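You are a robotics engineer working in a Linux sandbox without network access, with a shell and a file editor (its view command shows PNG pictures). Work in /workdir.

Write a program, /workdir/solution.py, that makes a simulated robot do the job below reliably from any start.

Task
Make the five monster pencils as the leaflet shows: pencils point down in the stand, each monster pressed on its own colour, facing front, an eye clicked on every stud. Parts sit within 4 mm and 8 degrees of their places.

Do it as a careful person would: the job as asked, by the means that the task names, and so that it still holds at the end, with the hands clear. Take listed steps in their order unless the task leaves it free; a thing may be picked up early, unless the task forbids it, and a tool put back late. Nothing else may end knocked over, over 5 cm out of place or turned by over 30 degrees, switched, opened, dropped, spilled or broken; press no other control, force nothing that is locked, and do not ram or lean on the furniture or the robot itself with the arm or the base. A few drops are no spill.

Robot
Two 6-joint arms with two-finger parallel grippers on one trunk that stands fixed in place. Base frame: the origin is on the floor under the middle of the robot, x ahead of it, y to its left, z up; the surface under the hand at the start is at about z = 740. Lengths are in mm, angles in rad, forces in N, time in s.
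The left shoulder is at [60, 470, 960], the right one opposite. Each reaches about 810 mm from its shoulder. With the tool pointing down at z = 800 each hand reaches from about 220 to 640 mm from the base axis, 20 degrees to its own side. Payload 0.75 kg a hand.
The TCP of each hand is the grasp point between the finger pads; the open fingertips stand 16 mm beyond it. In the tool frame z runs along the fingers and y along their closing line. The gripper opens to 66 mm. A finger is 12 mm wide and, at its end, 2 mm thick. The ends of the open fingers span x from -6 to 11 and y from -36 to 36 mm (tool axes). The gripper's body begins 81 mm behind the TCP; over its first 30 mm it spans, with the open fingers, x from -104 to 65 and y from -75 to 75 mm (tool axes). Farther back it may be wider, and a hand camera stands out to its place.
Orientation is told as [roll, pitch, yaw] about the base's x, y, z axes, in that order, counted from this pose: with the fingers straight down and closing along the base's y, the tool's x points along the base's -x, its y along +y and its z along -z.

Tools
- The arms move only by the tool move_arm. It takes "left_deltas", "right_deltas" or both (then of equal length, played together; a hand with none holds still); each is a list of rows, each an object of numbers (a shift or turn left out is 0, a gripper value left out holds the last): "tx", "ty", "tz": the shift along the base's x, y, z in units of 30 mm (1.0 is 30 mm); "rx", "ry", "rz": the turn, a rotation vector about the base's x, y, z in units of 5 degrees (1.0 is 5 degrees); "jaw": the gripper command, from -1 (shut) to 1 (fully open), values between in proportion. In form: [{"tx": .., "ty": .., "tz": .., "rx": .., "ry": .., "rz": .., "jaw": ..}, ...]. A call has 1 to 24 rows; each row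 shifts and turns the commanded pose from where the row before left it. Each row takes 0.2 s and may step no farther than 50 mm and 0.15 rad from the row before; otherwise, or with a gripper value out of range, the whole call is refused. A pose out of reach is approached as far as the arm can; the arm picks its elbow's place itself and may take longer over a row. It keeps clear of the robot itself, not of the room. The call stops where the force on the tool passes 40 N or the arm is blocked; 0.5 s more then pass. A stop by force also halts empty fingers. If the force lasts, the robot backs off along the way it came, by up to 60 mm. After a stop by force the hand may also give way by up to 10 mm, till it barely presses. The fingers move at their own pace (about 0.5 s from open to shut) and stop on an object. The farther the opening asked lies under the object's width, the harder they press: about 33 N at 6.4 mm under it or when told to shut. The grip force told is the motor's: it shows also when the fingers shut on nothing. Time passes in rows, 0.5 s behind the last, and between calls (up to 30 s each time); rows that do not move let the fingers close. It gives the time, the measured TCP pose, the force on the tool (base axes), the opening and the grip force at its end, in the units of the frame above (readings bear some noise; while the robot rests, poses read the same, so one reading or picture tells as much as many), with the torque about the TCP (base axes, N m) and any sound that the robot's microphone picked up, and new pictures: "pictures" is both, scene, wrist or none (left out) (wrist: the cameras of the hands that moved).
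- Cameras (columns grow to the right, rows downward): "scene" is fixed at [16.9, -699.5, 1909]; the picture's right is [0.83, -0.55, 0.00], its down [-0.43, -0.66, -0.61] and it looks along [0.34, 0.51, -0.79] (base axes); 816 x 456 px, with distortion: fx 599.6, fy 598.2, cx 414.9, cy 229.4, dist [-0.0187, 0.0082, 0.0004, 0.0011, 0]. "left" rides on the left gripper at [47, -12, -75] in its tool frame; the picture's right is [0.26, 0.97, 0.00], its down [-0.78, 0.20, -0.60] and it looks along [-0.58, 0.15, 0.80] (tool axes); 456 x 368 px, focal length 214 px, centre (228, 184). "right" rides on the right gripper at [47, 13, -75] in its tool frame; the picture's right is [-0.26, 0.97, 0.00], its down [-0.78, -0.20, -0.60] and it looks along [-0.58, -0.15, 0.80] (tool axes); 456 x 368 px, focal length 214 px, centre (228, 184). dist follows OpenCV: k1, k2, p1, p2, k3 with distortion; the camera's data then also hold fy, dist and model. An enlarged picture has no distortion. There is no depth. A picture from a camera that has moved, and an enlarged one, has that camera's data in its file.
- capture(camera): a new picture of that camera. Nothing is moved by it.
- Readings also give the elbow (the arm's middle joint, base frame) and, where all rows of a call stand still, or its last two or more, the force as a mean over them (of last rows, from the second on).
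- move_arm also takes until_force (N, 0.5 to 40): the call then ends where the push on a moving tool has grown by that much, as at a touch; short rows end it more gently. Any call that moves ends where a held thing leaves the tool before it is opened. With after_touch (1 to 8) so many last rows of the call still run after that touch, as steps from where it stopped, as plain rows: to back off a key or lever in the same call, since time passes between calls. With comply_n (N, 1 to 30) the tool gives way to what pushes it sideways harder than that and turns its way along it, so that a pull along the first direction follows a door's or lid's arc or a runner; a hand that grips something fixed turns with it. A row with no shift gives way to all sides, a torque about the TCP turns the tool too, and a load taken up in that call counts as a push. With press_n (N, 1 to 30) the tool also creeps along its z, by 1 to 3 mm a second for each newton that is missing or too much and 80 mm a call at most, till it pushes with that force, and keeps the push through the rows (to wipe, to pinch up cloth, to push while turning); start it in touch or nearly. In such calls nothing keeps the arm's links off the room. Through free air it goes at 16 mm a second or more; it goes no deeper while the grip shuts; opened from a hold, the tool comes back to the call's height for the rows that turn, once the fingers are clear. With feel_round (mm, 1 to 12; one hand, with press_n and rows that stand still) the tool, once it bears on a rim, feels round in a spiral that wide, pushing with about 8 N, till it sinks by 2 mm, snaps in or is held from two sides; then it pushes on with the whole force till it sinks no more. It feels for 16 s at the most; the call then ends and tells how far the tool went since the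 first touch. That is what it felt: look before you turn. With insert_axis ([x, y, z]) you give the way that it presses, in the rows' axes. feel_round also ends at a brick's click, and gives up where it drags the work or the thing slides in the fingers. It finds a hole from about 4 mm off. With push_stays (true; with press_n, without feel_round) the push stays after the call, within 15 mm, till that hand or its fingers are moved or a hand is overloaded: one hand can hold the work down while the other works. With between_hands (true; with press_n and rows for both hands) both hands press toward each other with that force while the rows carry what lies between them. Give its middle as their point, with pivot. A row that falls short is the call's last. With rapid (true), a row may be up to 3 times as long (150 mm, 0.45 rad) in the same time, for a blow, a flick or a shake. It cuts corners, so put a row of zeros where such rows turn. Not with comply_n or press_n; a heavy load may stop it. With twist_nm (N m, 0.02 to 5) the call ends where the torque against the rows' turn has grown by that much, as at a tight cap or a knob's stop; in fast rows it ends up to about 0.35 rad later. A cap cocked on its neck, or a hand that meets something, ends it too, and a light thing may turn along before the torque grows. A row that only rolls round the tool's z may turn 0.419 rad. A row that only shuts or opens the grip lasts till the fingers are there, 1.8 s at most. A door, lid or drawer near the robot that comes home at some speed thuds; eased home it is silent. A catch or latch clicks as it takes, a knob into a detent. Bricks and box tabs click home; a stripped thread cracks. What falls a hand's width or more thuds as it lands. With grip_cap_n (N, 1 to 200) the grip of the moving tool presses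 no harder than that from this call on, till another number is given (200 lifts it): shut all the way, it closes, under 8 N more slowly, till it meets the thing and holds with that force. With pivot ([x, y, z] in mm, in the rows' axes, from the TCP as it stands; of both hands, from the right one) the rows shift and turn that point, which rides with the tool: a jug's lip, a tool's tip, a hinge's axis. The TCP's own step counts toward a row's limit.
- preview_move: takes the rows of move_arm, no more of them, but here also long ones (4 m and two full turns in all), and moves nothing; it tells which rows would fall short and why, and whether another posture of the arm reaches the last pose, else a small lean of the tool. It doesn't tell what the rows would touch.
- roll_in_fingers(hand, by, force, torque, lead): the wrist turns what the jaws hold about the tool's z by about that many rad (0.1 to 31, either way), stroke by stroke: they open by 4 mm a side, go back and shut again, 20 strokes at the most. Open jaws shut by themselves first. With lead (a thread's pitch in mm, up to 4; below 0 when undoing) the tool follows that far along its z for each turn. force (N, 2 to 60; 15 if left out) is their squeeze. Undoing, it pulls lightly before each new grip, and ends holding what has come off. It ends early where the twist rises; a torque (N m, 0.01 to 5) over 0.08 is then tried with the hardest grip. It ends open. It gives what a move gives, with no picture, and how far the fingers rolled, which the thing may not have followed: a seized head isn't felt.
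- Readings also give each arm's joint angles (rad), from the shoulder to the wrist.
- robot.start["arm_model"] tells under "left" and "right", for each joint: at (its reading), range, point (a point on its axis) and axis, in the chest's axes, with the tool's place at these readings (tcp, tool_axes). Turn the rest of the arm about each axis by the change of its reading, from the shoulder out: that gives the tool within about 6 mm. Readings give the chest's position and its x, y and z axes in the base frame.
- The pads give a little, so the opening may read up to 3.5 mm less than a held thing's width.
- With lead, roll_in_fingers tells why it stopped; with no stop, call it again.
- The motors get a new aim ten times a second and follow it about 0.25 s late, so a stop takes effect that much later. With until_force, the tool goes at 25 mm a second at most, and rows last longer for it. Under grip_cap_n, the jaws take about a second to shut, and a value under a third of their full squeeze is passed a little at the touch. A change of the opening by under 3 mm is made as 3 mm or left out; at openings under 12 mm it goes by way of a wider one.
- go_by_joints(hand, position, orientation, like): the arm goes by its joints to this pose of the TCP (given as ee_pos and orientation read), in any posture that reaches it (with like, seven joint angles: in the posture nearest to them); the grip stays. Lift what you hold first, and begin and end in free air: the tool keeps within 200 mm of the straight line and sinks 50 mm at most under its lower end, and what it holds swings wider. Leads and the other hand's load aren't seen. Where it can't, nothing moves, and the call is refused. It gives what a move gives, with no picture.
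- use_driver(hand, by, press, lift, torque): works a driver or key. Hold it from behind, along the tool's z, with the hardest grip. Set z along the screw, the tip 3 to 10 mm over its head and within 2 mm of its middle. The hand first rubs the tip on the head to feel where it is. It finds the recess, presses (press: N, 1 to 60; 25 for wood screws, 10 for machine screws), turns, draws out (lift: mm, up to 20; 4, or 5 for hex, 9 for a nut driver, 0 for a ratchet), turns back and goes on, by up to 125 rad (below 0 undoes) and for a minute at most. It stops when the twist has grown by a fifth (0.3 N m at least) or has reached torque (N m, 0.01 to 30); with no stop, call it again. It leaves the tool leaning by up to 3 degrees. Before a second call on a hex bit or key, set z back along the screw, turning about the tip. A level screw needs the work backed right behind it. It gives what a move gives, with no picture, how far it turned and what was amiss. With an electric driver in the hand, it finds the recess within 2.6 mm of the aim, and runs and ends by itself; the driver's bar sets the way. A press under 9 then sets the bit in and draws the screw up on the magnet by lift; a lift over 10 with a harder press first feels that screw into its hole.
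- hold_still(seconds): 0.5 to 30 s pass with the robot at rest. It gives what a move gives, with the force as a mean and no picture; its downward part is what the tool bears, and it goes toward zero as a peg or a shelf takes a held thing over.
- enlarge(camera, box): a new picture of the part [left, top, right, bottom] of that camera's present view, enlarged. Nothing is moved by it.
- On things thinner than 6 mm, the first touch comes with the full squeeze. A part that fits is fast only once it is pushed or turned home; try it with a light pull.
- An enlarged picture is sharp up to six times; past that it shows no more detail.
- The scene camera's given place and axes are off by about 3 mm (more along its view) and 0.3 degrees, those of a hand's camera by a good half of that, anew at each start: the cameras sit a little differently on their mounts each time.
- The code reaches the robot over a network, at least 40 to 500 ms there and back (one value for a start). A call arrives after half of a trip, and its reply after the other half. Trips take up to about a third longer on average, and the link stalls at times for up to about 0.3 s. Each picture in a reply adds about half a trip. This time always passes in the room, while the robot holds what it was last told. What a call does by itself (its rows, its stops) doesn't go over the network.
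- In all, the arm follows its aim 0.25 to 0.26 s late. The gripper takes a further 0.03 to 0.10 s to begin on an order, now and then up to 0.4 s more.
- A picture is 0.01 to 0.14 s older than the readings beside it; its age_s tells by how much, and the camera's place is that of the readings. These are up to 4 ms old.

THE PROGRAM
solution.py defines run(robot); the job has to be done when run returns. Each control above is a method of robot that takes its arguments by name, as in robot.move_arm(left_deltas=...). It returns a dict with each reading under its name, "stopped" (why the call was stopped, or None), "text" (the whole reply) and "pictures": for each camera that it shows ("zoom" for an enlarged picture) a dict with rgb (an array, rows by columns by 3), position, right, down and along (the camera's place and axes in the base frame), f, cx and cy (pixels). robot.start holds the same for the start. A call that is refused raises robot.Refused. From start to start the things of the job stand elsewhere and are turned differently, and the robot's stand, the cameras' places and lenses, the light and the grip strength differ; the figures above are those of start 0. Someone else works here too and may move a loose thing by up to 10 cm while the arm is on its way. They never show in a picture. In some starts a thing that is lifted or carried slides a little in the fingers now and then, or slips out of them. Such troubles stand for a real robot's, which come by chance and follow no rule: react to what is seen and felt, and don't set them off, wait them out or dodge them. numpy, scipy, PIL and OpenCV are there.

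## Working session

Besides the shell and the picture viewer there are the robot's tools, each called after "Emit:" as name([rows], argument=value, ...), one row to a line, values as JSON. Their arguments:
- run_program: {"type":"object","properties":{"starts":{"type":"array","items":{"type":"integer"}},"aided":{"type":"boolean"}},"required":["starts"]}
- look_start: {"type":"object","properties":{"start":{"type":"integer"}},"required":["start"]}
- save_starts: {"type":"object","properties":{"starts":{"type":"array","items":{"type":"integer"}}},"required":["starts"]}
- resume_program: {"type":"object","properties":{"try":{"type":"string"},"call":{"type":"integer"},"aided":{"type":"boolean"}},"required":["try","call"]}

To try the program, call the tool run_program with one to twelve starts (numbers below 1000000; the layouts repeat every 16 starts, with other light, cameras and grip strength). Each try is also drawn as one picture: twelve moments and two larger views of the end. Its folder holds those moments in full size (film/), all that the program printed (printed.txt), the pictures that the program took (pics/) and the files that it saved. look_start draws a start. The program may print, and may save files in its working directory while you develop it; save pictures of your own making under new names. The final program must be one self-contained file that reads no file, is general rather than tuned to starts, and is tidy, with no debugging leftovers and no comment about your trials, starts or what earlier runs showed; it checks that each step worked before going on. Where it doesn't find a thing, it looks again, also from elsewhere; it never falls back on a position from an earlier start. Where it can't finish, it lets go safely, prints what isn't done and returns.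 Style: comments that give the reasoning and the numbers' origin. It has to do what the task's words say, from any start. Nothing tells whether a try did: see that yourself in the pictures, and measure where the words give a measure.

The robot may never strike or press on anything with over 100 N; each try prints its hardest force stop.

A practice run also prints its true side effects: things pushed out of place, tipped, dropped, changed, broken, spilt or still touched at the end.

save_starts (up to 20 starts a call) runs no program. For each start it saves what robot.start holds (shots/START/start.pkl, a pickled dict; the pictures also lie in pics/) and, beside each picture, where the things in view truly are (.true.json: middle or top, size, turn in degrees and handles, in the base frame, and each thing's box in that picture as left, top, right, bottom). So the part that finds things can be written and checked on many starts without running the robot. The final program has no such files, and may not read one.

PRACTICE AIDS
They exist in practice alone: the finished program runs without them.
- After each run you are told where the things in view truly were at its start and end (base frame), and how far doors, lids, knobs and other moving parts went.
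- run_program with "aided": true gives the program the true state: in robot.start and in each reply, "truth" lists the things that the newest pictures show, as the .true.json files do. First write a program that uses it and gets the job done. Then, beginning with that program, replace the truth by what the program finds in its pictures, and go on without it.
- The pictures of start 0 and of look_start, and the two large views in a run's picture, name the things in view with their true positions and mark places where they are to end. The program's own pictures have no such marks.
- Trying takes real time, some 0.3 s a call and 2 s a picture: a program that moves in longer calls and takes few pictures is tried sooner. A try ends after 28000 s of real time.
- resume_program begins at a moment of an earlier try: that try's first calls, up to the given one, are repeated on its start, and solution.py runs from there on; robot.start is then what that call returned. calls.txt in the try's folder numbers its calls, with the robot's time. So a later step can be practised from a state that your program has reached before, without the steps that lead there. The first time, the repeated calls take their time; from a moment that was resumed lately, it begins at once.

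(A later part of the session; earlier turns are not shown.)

View /tmp/a.png

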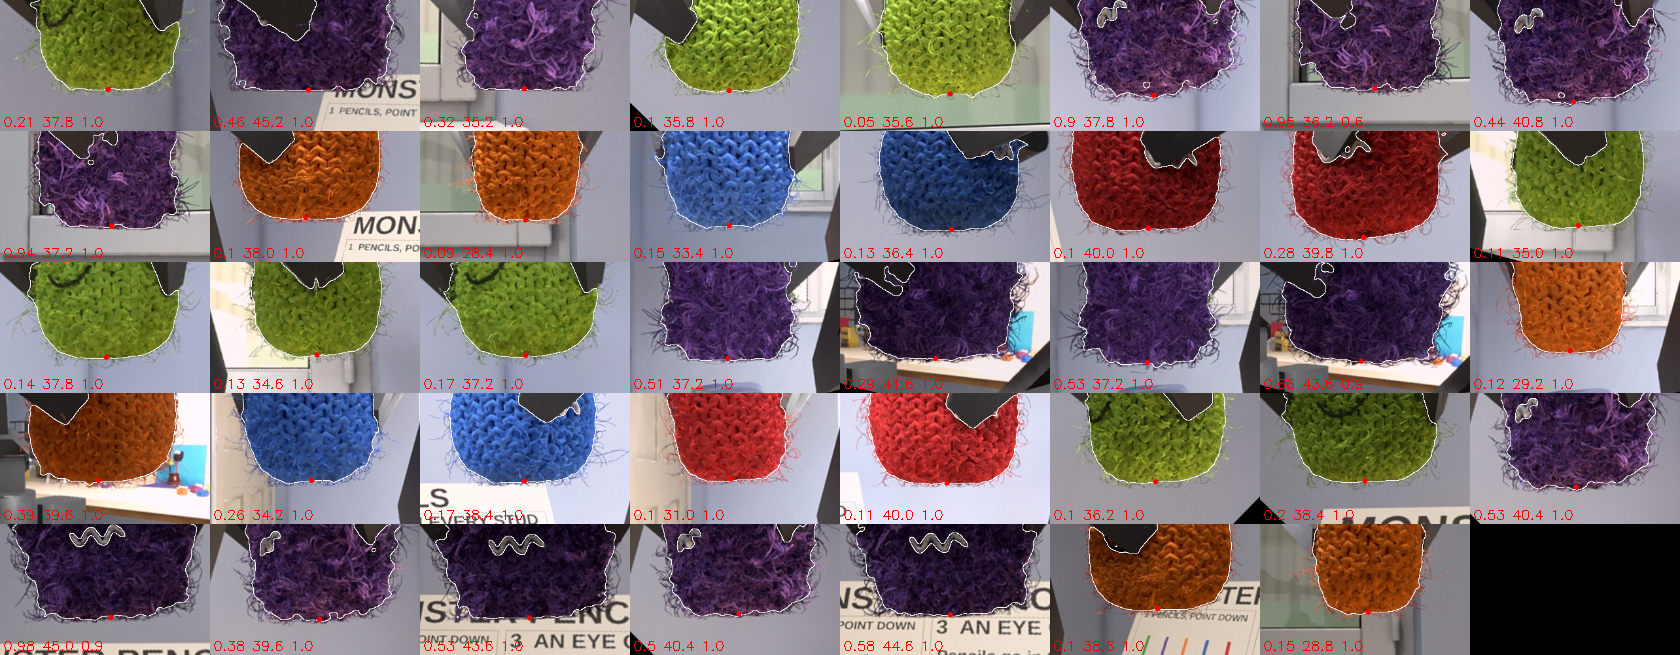

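```bash
cd /workdir && wc -l src/*.py && cat src/j_look.py src/k_job.py src/l_run.py
```

```text
   103 src/a_geo.py
   505 src/b_arm.py
   107 src/c_cal.py
   165 src/d_see.py
   105 src/e_find.py
   143 src/f_close.py
    76 src/g_world.py
   138 src/h_plan.py
   128 src/i_survey.py
   181 src/j_look.py
   354 src/k_job.py
    84 src/l_run.py
    44 src/s_dev.py
    10 src/t_1.py
    33 src/t_2.py
    17 src/t_3.py
     9 src/t_4.py
    46 src/t_5.py
    18 src/t_6.py
    24 src/t_7.py
    17 src/t_cal.py
    13 src/t_close.py
  2320 total
# ---------------------------------------------------------------- looking closely

def toward(azimuth, weight=1.):
    """A wish that the line of sight heads this way; 40 degrees off costs `weight`."""
    return lambda sight: weight * (wrap(heading(sight) - azimuth) / 0.7) ** 2


def athwart(line):
    """A wish that it heads across this line: 50 degrees or more from it, and 32 at least."""
    def wish(sight):
        apart = np.abs(np.sin(heading(sight) - heading(line)))
        return np.where(apart > 0.53, 2 * ramp(apart, 0.77, 0.53) ** 2, np.inf)
    return wish


def face(rig, target, rises, wish, parts, heights=()):
    """Bring a free hand's camera to face the target, which lies in these parts. Gives the arm.

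    The picture also shows the points at `heights` over the target.
    """
    choices = []
    for arm in rig.arms:
        other = rig.other(arm)
        if not arm.held:
            busy = other.solids(None if other.held else PARKED)
            hidden_by, keep_off = rig.world.solids(parts) + busy, rig.world.solids() + busy
            choices.append((arm, *vantage(arm, target + np.outer((0, *heights), UP), rises, wish, hidden_by, keep_off)))
    arm, q, cost = min(choices, key=lambda choice: choice[2])
    log('  face', arm.name, target, cost)  #dev
    if q is None:
        raise Trouble('no hand can get a look at %s' % target.round())
    other = rig.other(arm)
    if not other.held:
        other.park()
    arm.travel(q, hold=2, jaw=OPEN)
    return arm


def inspect_pencil(view, pencil, across):
    """Bring a pencil's line up to date, in the plane that it spans with `across`."""
    across = unit(across - pencil.axes[:, 2] * (across @ pencil.axes[:, 2]))
    sheet = Mosaic([view], pencil.place, (115, 45), 1, (pencil.axes[:, 2], across))
    middle, way, score = find_line(sheet, pencil.colour, np.arange(-24, 25, 2.))
    along = (middle - pencil.place) @ way
    log('   pencil line', pencil.axes.T @ (middle - pencil.place), np.degrees(way @ across), score)  #dev
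    if score < 0.12:
        raise Missing('the %s is not where it was' % pencil)
    pencil.move(middle - along * way, rotation(np.cross(pencil.axes[:, 2], way)) @ pencil.axes)


def from_above(sight):
    return 3 + 3 * sight[:, 2]


def inspect_monster(rig, monster):
    """Find a standing monster's pose from two sides: its place by its studs, its turn by its mouth.

    On its pencil it leans by some degrees, which the shaft shows; the mouth would seem turned by that.
    """
    top, colour = monster.place + FLANGE * UP, monster.colour
    own = [monster, *monster.eyes.values(), rig.world.pencils[colour]]
    monster.move(monster.place, turn(2, heading(monster.axes[:, 0])))
    above = face(rig, top, (-70, -62, -54), from_above, own).zoom(top, 50)
    first, angle = sight_crown(above, monster, top, 20, np.radians(np.arange(-90, 90, 4)))
    top = first.at_height(top[2])
    if not monster.placed or abs(angle) < 0.6:
        monster.move(top - FLANGE * UP, turn(2, angle) @ monster.axes)
    observer = face(rig, monster.place, (-36, -28, -20), toward(heading(monster.axes[:, 0])), own, (26, -38))
    front = observer.zoom(monster.place - 5 * UP, 56)
    second, _ = sight_crown(front, monster, top, 9)
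    top, miss = meeting([first, second])
    top, axes = second.nearest(top), np.eye(3)      # the two hands may disagree by some mm
    if monster.placed:
        shaft = sight_shaft(front, colour, top - 68 * UP, 10)
        if shaft.score < 0.2:
            raise Trouble('the %s is not on its pencil' % monster)
        axes = rotation(np.cross(UP, unit(top - shaft.point)))
    place = top - FLANGE * axes[:, 2]
    angle, plain = face_turn(front, colour, place, axes, np.radians(np.arange(-180, 180, 2)))
    log('   monster', place, np.degrees(angle), 'pair', np.degrees(heading(monster.axes[:, 0])), 'scores', first.score, second.score, plain, 'miss', miss, 'lean', np.degrees(axes[:2, 2]), true(rig, 'monster', place))  #dev
    if min(first.score, second.score) < 0.22 or miss > 4 or plain < 0.12 or abs(place[2] - monster.place[2]) > 9:
        raise Trouble('the %s is not as it should be' % monster)
    monster.move(place, turn(2, angle))
    monster.known = True
    return above


def inspect_eye(rig, eye):
    """Find an upright eye's pose by its ball and its pupil, from above."""
    above = face(rig, eye.place, (-75, -67, -59), from_above, [eye]).zoom(eye.place, 36)
    pupil = sight_pupil(above, eye.place + eye.axes @ PUPIL, 12)
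    ball = sight_ball(above, pupil.at_height(eye.place[2] + PUPIL[2]) - PUPIL[2] * UP, 13)
    place = ball.at_height(eye.place[2])
    back = place - pupil.at_height(eye.place[2] + PUPIL[2])
    log('   eye', place, np.degrees(heading(back)), 'scores', ball.score, pupil.score, norm(back[:2]), true(rig, 'eye', place))  #dev
    if ball.score < 0.18 or pupil.score < 0.25:
        rig.world.blanks.append(eye.place)
        raise Missing('the eye is not where it was')
    eye.move(place, turn(2, heading(back)))
    eye.known, eye.doubt = True, 0.


def sight_twice(arm, p, R, guess, sight, reach):
    """Find a point with an arm's own camera: from beside a pose, then from about there, where it stays.

    The arms' errors, up to 7 mm between them, hardly change over so short a way. So what is
    measured like this at taking and again at placing fits together within a millimetre.
    """
    def look(sideways, expected):
        shifts = np.transpose(combinations(np.arange(-54, 37, 6), sideways, (0, -8, -16, -28, -44, -62)))
        q, seen = arm.joints(p + shifts @ R.T, R), (expected - p) @ R - shifts
        steep = -unit(seen - arm.mount[0]) @ R[2]
        cost = (arm.strain(q) + np.abs(shifts) @ [1 / 40, -1 / 30, 1 / 25] + 3 * ramp(steep, 0.5, 0.2) ** 2
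                + 24 * ramp(arm.outlook(seen), 24, -16) ** 2 + 9 * ramp(arm.clearance(q, arm.obstacles()), 14, 2) ** 2)
        best = np.argmin(cost + arm.rig.whim(len(q)))
        log('   look', shifts[best], arm.outlook(seen)[best], steep[best], arm.clearance(q[best], arm.obstacles()), cost[best])  #dev
        arm.travel(q[best], hold=2)
        return sight(arm.zoom(expected, reach + 24), expected, reach), shifts[best, 1]

    first, side = look((60, -60, 50, -50, 40, -40), guess)
    if first.score < 0.3:
        first = max(first, look(np.copysign([60, 50, 40], -side), guess)[0], key=lambda sighting: sighting.score)
    second, _ = look((0,), first.point if first.score > 0.22 else guess)
    point, miss = meeting([first, second])
    log('   twice', point, 'd', point - guess, 'miss', miss, 'scores', first.score, second.score)  #dev
    if miss > 1 or abs(point[2] - guess[2]) > 8 or min(first.score, second.score) < 0.22:
        raise Trouble('the thing at %s is not as expected' % guess.round())
    return point


def sight_hole(arm, pencil):
    """Measure a held pencil and its hole with the other hand's camera. Gives the hole.

    A picture tells exactly how far left or right of the hole the pencil is, wherever its camera
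    truly stands. So a second one, from another side if that can be had, settles the rest.
    """
    rig, hole = arm.rig, arm.rig.world.hole(pencil.colour)
    across, sight = pencil.axes[:, 0], None     # the pads keep the pencil in the plane between them
    for _ in range(2):
        try:
            observer = face(rig, hole + 55 * UP, (-35, -25), athwart(across), [pencil], (-55, 40, 80))
        except Trouble:
            if sight is None:
                raise
            break
        view = rig.kept(observer.view(observer.picture()))  #dev
        #final view = observer.view(observer.picture())
        inspect_pencil(view, pencil, across)
        arm.hold(pencil)
        top = Mosaic([view], hole, 22, 0.5)
        seen, score = top.best(top.blur(1 - top.ring(top.grey, 0, 5.4) / (top.ring(top.grey, 7.2, 10) + 1), 0.7) * (norm(top.at, axis=2) < 12))
        log('   hole', seen - hole, score)  #dev
        if score < 0.2:
            raise Missing('the hole for the %s is not where it was' % pencil)
        normal = np.cross(UP, seen - view.place)
        hole = seen if sight is None else hole + across * ((seen - hole) @ normal) / (across @ normal)
        across = sight = unit(np.cross(normal, UP))
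        if arm.clearance(arm.q, observer.solids())[0] < 0: log('   OVERLAP')  #dev
    log('   pencil in grip', arm.grip.at, np.degrees(arm.grip.axes[1, 2]), hole - rig.world.hole(pencil.colour))  #dev
    return hole


class Imprint(Patch):
    """The fine grain of a part between the fingers, in the tool's axes: it shows whether the part slides."""

    def __init__(self, arm, at, kind):
        half = 14 if kind == 'eye' else 24
        super().__init__(View(arm.enlarged(at, half + 6), *arm.mount, arm.balance), at, half, half / 80)
        shade = np.log(self.grey + 20)
        grain = self.blur(shade, 0.8 * self.step) - self.blur(shade, 2.5 * self.step)
        self.grain = grain / (np.sqrt(self.blur(grain ** 2, 6 * self.step)) + 0.005)       # alike in sun and shade
        with open('imprints.pkl', 'ab') as f: pickle.dump((arm.rig.calls, kind, self.rgb.astype(np.uint8)), f)  #dev

    def since(self, earlier):
        """How far the part has moved across the line of sight; how alike it looks there, and where it was."""
        match = cv2.matchTemplate(self.grain, earlier.grain[40:-40, 40:-40], cv2.TM_CCOEFF_NORMED)
        _, alike, _, corner = cv2.minMaxLoc(match)
        log('   imprint', (np.array(corner) - 40) * self.step, alike, match[36:45, 36:45].max())  #dev
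        return (np.array(corner) - 40) * self.step @ self.directions, alike, match[36:45, 36:45].max()


# ---------------------------------------------------------------- taking and putting down

WIDTHS = {'pencil': (3, 10), 'monster': (24, 52), 'eye': (13, 23)}      # the opening on each, least and most


def check_hold(arm):
    least, most = WIDTHS[arm.held.kind]
    if not least < arm.gap < most:
        raise Missing('the %s is not in the %s hand' % (arm.lose(), arm.name))


def has_slid(arm):
    """Whether the held part sits otherwise than when it was gripped.

    Should this keep happening, the light is the likelier cause; then the touch has to tell.
    """
    check_hold(arm)
    _, alike, unmoved = Imprint(arm, arm.imprint.centre, arm.held.kind).since(arm.imprint)
    return unmoved < max(0.8 * alike, 0.18) and arm.rig.failures < 4


def grasp(arm, part, grip):
    """Come at a part from above, measure it with this hand's camera and grip it."""
    p, R = grip.pose(part.place, part.axes)
    out, part.known = way_out(R), False
    arm.rig.other(arm).park()
    if arm.gap < OPEN - 4:
        arm.fingers(OPEN)
    if part.kind == 'pencil':
        arm.travel(arm.joints(p + LIFT * UP, R), hold=2)
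        inspect_pencil(arm.rig.kept(arm.view(arm.picture())), part, part.axes[:, 1])  #dev
        #final inspect_pencil(arm.view(arm.picture()), part, part.axes[:, 1])
    elif part.kind == 'monster':
        top = sight_twice(arm, p + LIFT * out, R, part.place + FLANGE * UP,
                          lambda view, guess, reach: sight_crown(view, part, guess, reach)[0], 12)
        part.move(top - FLANGE * UP, part.axes)
    else:
        part.move(sight_twice(arm, p + 36 * out, R, part.place, sight_ball, 12), part.axes)
    p, R = grip.pose(part.place, part.axes)
    arm.slide(p + 28 * out, R, jaw=grips_for(part.kind)[2], hold=1)
    arm.settle(grip.at, part.place + 25 * out, R, (1.5, 1.5, 5, 0.04, 0.04, 0.04), 2)
    arm.slide(p + 6 * out, R, step=6, hold=1)
    arm.settle(grip.at, part.place, R, (0.6, 0.6, 1, 0.025, 0.025, 0.025), 6)
    before = part.kind != 'pencil' and Imprint(arm, arm.local(part.place), part.kind)
    was = arm.local(part.place)  #dev
    arm.fingers(0)
    shift, alike = np.zeros(3), 1.
    if before:      # the pads push it a little, or the hand
        arm.imprint = Imprint(arm, before.centre, part.kind)
        shift, alike, _ = arm.imprint.since(before)
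        log('   readings say', arm.local(part.place) - was, 'picture', shift)  #dev
        if part.kind == 'eye':
            part.move(arm.where(before.centre + shift), part.axes)
    log('   gripped', part, arm.gap, was - grip.at, arm.local(part.place) - grip.at, gap_to_truth(arm.rig, part))  #dev
    arm.hold(part)
    arm.origin, arm.rig.heard = (part.place, part.axes), ''
    if part.kind != 'eye':
        arm.grip.at[1] = 0      # the pads have centred it
    check_hold(arm)
    if part.kind == 'eye' and (norm(shift) > 3.5 or alike < 0.2):
        let_go(arm)
        raise Trouble('the eye turned as the fingers closed')


def take(arm, part, grip):
    grasp(arm, part, grip)
    start, R = part.place, arm.pose()[1]
    if part.kind == 'monster':      # it jams on its peg unless it is drawn off upright
        arm.draw(arm.grip.at, UP, 26)
    arm.slide(start + LIFT * UP - R @ arm.grip.at, R, step=8, hold=1)
    check_hold(arm)
    log('   lifted', part.place - start, gap_to_truth(arm.rig, part))  #dev


def let_go(arm, friction=None):
    """Ease off, open, and draw the hand up; by the readings while the fingers are beside the part."""
    at, part = arm.grip.at, arm.held
    if friction is not None:
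        arm.relax(at, friction)
    log('   relaxed', part.place, np.degrees(heading(part.axes[:, 0])), arm.force, arm.gap, gap_to_truth(arm.rig, part))  #dev
    arm.lose()
    arm.fingers(min(arm.gap + (7.5 if part.kind == 'eye' else 18), OPEN))
    log('   opened', arm.where(at) - part.place, arm.gap, gap_to_truth(arm.rig, part))  #dev
    if part.kind == 'pencil' and part.placed:
        arm.retreat(-45 * arm.pose()[1][:, 2])
        return
    out = way_out(arm.pose()[1])
    arm.draw(at, out, 12)
    arm.retreat((28 if part.kind == 'eye' else 55) * out)


def touch_down(arm, point, target, R, free, depth, most, aside):
    """Lower a point of the tool through a target, to `depth` under it or till it bears with `most` N.

    Down to `free` over the target nothing can touch, so the lag there is friction alone; it goes
    lower only once it is within `aside` of the line, and slowly. Gives that friction.
    """
    drift = arm.drift(point)        # allowed for beforehand, so that the wrist can rest on the way down
    start = rotation(-drift * (free + 22)) @ R
    arm.slide(target + (free + 22) * UP - start @ point, start, step=8, hold=1)
    lags, waited = [], 0
    for _ in range(40):
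        off, before = arm.where(point) - target, arm.lag(point)
        wait = free < off[2] < free + 3 and norm(off[:2]) > aside and waited < 4
< truncated lines 310-338 >
...1, 0])
    return 0 * closing, np.cross(UP, closing), -np.cross(UP, closing), closing, -closing


def withdraw(arm, point, friction, target, over):
    """Take a part that has not gone in back to `over` the target. It may yet click as the push eases."""
    log('   BLOCKED')  #dev
    arm.relax(point, friction)
    arm.draw(point, UP, target[2] + over - arm.where(point)[2])
    check_hold(arm)


def put_down(arm, place, axes):
    """Set the held part down on the mat and let go of it."""
    part, (p, R) = arm.held, arm.grip.pose(place, axes)
    arm.rig.other(arm).park()
    arm.travel(arm.joints(p + LIFT * UP, R), hold=1)
    check_hold(arm)
    let_go(arm, touch_down(arm, arm.grip.at, place, R, 6, 8, 3, 1.5))
    part.move(place, axes)


def fetch(rig, part, placing):
    """Get a part into a hand that can place it, by way of the mat if need be. Gives the arm."""
    for _ in range(3):
        if part.kind != 'pencil' and not part.known:
            (inspect_eye if part.kind == 'eye' else inspect_monster)(rig, part)
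        arm, grip, stop = choose(rig, part, placing)
        take(arm, part, grip)
        if stop is None:
            return arm
        put_down(arm, *stop)
    raise Trouble('no hand can bring the %s to its place' % part)


def fetch_turned(rig, part, place, turned, extra, solids, rise):
    """Fetch a part that may go to its place with any of the `turned` axes, each at an extra cost.

    Gives the arm, and the axes that suit the grip it got.
    """
    placing = np.min([efforts(rig, part.kind, place, axes, solids, rise) + e for axes, e in zip(turned, extra)], 0)
    arm = fetch(rig, part, placing)
    costs = [effort(arm, arm.grip.only(None), place, axes, solids, grips_for(part.kind)[2], rise)[0] for axes in turned]
    return arm, turned[np.argmin(costs + extra)]


# ---------------------------------------------------------------- the leaflet's steps

def stand_pencil(rig, pencil):
    world, turns = rig.world, np.radians(np.arange(-40, 21, 10))
    rise = PENCIL_LENGTH / 2 - HOLE_DEPTH       # of a standing pencil's middle over its hole
    home = world.hole(pencil.colour) + rise * UP
    arm, axes = fetch_turned(rig, pencil, home, turn(2, turns), np.abs(turns), world.solids([pencil]), 78)
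    arm.travel(arm.joints(*arm.grip.pose(home + 78 * UP, axes)), hold=1)
    for _ in range(2):
        check_hold(arm)
        hole = sight_hole(arm, pencil)
        rig.other(arm).park()
        point, R = arm.grip.at - PENCIL_LENGTH / 2 * arm.grip.axes[:, 2], axes @ arm.grip.axes.T
        friction = touch_down(arm, point, hole, R, 3, HOLE_DEPTH - 9, 7, 1)
        log('   depth', arm.where(point) - hole)  #dev
        if arm.where(point)[2] < hole[2] - 25:      # from there it slides home by itself
            break
        withdraw(arm, point, friction, hole, 24)
    else:
        raise Trouble('the %s does not go into its hole' % pencil)
    check_hold(arm)
    pencil.placed = True
    let_go(arm, friction)
    pencil.move(home, np.eye(3))


def leaning(hole, point):
    """The lean of a pencil whose line passes a point. It rocks about a spot 25 down its hole, by up to 5 degrees."""
    swing = np.cross(UP, unit(point - hole + 25 * UP))
    return rotation(swing * 0.087 / max(norm(swing), 0.087))


def check_pencil(rig, pencil):
    """Its end has to show over its hole."""
    top = rig.world.hole(pencil.colour) + (PENCIL_LENGTH - HOLE_DEPTH) * UP
    seen = sight_top(face(rig, top, (-60, -50, -40), from_above, [pencil]).zoom(top, 36), pencil.colour, top, 20)
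    log('   top', seen.point - top, seen.score, true(rig, 'pencil', pencil.place))  #dev
    if seen.score < 0.22:
        raise Missing('the %s is not seen in its hole' % pencil)
    top = seen.at_height(top[2])
    axes = leaning(rig.world.hole(pencil.colour), top)
    pencil.move(top - PENCIL_LENGTH / 2 * axes[:, 2], axes)
    pencil.checked = True


def press_monster(rig, monster):
    """Press a monster on. Where no arm reaches so, it goes on a little turned and is set right afterward."""
    world, pencil, turns = rig.world, rig.world.pencils[monster.colour], np.radians(np.arange(-20, 21, 10))
    upright = world.hole(pencil.colour) + (PENCIL_LENGTH - HOLE_DEPTH) * UP
    top = pencil.place + PENCIL_LENGTH / 2 * pencil.axes[:, 2]
    arm, axes = fetch_turned(rig, monster, upright, world.front() @ turn(2, turns), turns ** 2 + 0.8 * (turns != 0),
                             world.solids([monster, pencil]), 66)
    p, R = arm.grip.pose(top + (34 - SOCKET) * UP, axes)
    socket = arm.grip.at + SOCKET * arm.grip.axes[:, 2]
    log('   yaw', np.degrees(heading(axes[:, 0])))  #dev
    arm.travel(arm.joints(p + 25 * UP, R), hold=2); peek(rig, arm, socket, monster)  #dev
    try:
        for aside in round_about(R, 2.6):
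            top = sight_twice(arm, p, R, top, lambda view, guess, reach: sight_top(view, pencil.colour, guess, reach), 18)
            log('   hover', top - upright, aside, gap_to_truth(rig, monster), true(rig, 'pencil', pencil.place))  #dev
            if has_slid(arm):
                raise Trouble('the %s has slid in the fingers' % monster)
            friction = touch_down(arm, socket, top + aside, R, 3, 9, 5, 0.5)
            if arm.where(socket)[2] < top[2] - 8:       # the body's underside is 5 over the socket's mouth
                # A leaning pencil would be wedged in its hole, so the push brings it half way upright.
                press(arm, socket, np.r_[(top + upright)[:2] / 2, top[2]] + aside, R, friction, 1.2, 38)
            if not rig.clicked():
                withdraw(arm, socket, friction, top, 12)
            if rig.clicked():
                break
        else:
            raise Trouble('the %s does not click onto its pencil' % monster)
    finally:
        monster.placed = pencil.checked = rig.clicked()
    let_go(arm, friction)


def turn_front(rig, monster):
    """See that a monster sits on its pencil with all its eyes so far, and turn it till it faces front."""
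    world, (grips, liking, _) = rig.world, grips_for('monster')
    for attempt in range(4):
        above = inspect_monster(rig, monster)
        for stud, eye in list(monster.eyes.items()):
            ball = sight_ball(above, eye.place, 7)
            pupil = sight_pupil(above, ball.point + monster.axes @ PUPIL, 6); b = ball.at_height(eye.place[2]) - pupil.at_height(eye.place[2] + PUPIL[2]); log('   has eye', ball.score, pupil.score, np.degrees(heading(b)), norm(b[:2]), true(rig, 'eye', eye.place))  #dev
            if ball.score < 0.2:
                world.eyes.remove(monster.eyes.pop(stud))
                raise Trouble('the %s has lost an eye' % monster)
        askew = abs(wrap(heading(monster.axes[:, 0]) - heading(world.front()[:, 0])))
        if askew < np.radians(3.5 + attempt):       # the leaflet allows 8, and the look is good to 2
            monster.checked = True
            return
        solids = world.solids([monster, world.pencils[monster.colour]])
        # the shut fingers, too, have to pass the eyes
        shut = [effort(arm, grips, monster.place, monster.axes, solids, 34, 0) for arm in rig.arms]
        costs = 2 * liking + shut + sum(efforts(rig, 'monster', monster.place, a, solids) for a in (monster.axes, world.front()))
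        arm, grip = cheapest(rig, monster, costs)
        grasp(arm, monster, grip)
        place, R = monster.place, world.front() @ arm.grip.axes.T
        arm.slide(place - R @ arm.grip.at, R, step=6, hold=1)
        log('    turn', monster.place - place, np.degrees(turn_between(world.front(), monster.axes)), arm.force)  #dev
        arm.settle(arm.grip.at, place, R, (1.5, 1.5, 2, 0.03, 0.03, 0.012), 4)
        let_go(arm)
    raise Trouble('the %s does not stay facing front' % monster)


def seating(rig, monster, stud, beside):
    """The cost of each arm and grip for an eye on a stud, with eyes on the studs `beside` it."""
    solids = rig.world.solids([monster]) + [solid(monster.stud(k) + EYE_HEIGHT * UP, radius=EYE_RADIUS) for k in beside]
    return efforts(rig, 'eye', monster.stud(stud) + EYE_HEIGHT * UP, monster.axes, solids, 32)


def press_eye(rig, monster):
    """Click an eye on a bare stud, with its pupil to the front.

    Two eyes are only 4 apart, too little for a finger: the stud that is easier to get at beside
    an eye is left for last. The eye that suits it best is taken.
    """
    world, bare = rig.world, monster.bare_studs()
    loose = {eye: taking(rig, eye) for eye in world.eyes if not eye.placed}
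    if not loose:
        raise Missing('no loose eye is to be seen')
    if len(bare) == 2:
        fetching = np.minimum(np.min(list(loose.values()), 0), 4 + grips_for('eye')[1])
        bare.sort(key=lambda first: np.min(fetching + seating(rig, monster, 1 - first, [first])))
    stud, placing = bare[0], seating(rig, monster, bare[0], [])
    while True:
        eye = min(loose, key=lambda eye: min(np.min(loose[eye] + placing), 4 + loose[eye].min()) + 8 * eye.doubt)
        if eye.known:
            break
        inspect_eye(rig, eye)
        loose[eye] = taking(rig, eye)
    arm = fetch(rig, eye, placing)

    def sight(view, guess, reach):
        from_crown = monster.stud(stud) - monster.place - FLANGE * UP
        crown, angle = sight_crown(view, monster, guess - from_crown, reach)
        return sight_stud(view, monster.colour, crown.point + turn(2, angle) @ from_crown, 4)

    foot = arm.grip.at - EYE_HEIGHT * arm.grip.axes[:, 2]
    try:
        for aside in round_about(monster.axes @ arm.grip.axes.T, 1.8):
            p, R = arm.grip.pose(monster.stud(stud) + (EYE_HEIGHT + 32) * UP, monster.axes)
            flange = sight_twice(arm, p, R, monster.stud(stud), sight, 16)
            monster.move(monster.place + flange - monster.stud(stud), monster.axes)
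            log('   hover', stud, aside, gap_to_truth(rig, eye), gap_to_truth(rig, monster))  #dev
            if has_slid(arm):
                raise Trouble('the eye has slid in the fingers')
            R = leaning(world.hole(monster.colour), monster.place) @ R      # it clicks only if square to its stud
            friction = touch_down(arm, foot, flange + aside, R, 7, 0, 4, 0.4)
            if arm.where(foot)[2] < flange[2] + 3:      # an eye that bears higher stands on the pin, which is 5 high
                log('   at', gap_to_truth(rig, eye), gap_to_truth(rig, monster))  #dev
                press(arm, foot, flange + aside, R, friction, 0.7, 5)
            if not rig.clicked():
                withdraw(arm, foot, friction, flange, 14)
            if rig.clicked():
                break
        else:
            raise Trouble('the eye does not click onto the %s' % monster)
    finally:
        eye.placed = monster.checked = rig.clicked()
        if eye.placed:
            monster.eyes[stud], monster.finished = eye, False
    let_go(arm, friction)
    ball = sight_ball(arm.zoom(eye.place, 40), eye.place, 12)
    log('   left', ball.point - eye.place, ball.score, gap_to_truth(rig, eye), true(rig, 'monster', monster.place), true(rig, 'eye', eye.place))  #dev
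    monster.move(monster.place + (ball.point - monster.stud(stud)) * [1, 1, 0], monster.axes)
    monster.checked = ball.score > 0.2 and 'pop' not in rig.heard


def check_finished(rig, monster):
    """Pressing the eyes on may have turned it."""
    turn_front(rig, monster)
    monster.finished = True


# ---------------------------------------------------------------- the whole job

def undone(world):
    """What is left to do, in the leaflet's order: the step, its part and words for it."""
    pencils, monsters = world.pencils.values(), world.monsters.values()
    return ([(check_pencil, p, 'may not stand in its hole') if p.placed else (stand_pencil, p, 'is not in the stand')
             for p in pencils if not p.checked]
            + [(turn_front, m, 'may not face front') if m.placed else (press_monster, m, 'is not on its pencil')
               for m in monsters if not m.checked]
            + [(press_eye, m, 'lacks an eye') for m in monsters for _ in m.bare_studs()]
            + [(check_finished, m, 'has not had its last check') for m in monsters if not m.finished])


def back_off(arm):
    """From wherever a step ended, get the hand up into free air, leaving what is already placed."""
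    if arm.held and arm.held.placed:
        let_go(arm)
    elif arm.clearance(arm.q, arm.obstacles())[0] < 12:
        if not arm.held:
            arm.fingers(min(arm.gap + 6, OPEN))
        arm.draw(np.zeros(3), UP if arm.held else way_out(arm.pose()[1]), 45)


def empty(arm):
    """Put a pencil back where it lay, and anything else on the mat, well away from the stand."""
    world, part = arm.rig.world, arm.held
    if part:
        def cost(stop):
            place, axes = stop
            return (effort(arm, arm.grip.only(None), place + 3 * UP, axes, world.solids([part]), arm.gap + 12)[0]
                    + (place - world.holes[2]) @ world.front()[:, 0] / 50)

        put_down(arm, *(arm.origin if part.kind == 'pencil' else min(stops(world, part), key=cost)))


def recover(rig, missing):
    """After trouble: get clear and empty the hands. If a thing is missing or the trouble recurs, look all over."""
    for action, arm in itertools.product((back_off, empty), rig.arms):
        action(arm)
    if rig.world.surveyed and (missing or rig.failures % 2 == 0):
        survey_again(rig)


def finish(rig):
    """Leave the hands empty and drawn back, as far as that can be done."""
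    for arm in rig.arms:
        for action in back_off, empty, Arm.park:
            try:
                action(arm)
            except Trouble as trouble:
                print('While finishing:', trouble)


def work(rig):
    troubles = []
    while rig.failures < 9 and len(troubles) < 40 and undone(rig.world):
        try:
            if rig.failures:
                recover(rig, isinstance(troubles[-1], Missing))
            if not rig.world.surveyed:
                first_survey(rig)
            step, part, _ = undone(rig.world)[0]
            rig.tag = '%s %s' % (step.__name__[6:], part.colour); checkpoint(rig, '%d' % rig.calls); log('==', step.__name__, part, 'time', rig.time)  #dev
            step(rig, part)
            rig.failures = 0
        except Trouble as trouble:
            print('Trouble:', trouble)
            log('TROUBLE', trouble, rig.calls)  #dev
            rig.failures += 1
            troubles.append(trouble)
            if rig.failures > 3 or len(troubles) > 6 or rig.time > 3700: break  #dev
        except Exception:  #dev
            import traceback; log(traceback.format_exc()); print('CRASH'); return  #dev
    finish(rig)
    for _, part, words in undone(rig.world):
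        log('Not done: the %s %s.' % (part, words))  #dev
        #final print('Not done: the %s %s.' % (part, words))


def run(robot):
    work(restore(robot, BLOB) if robot.start['time'] > 1 else Rig(robot, World()))  #dev
    #final work(Rig(robot, World()))
```

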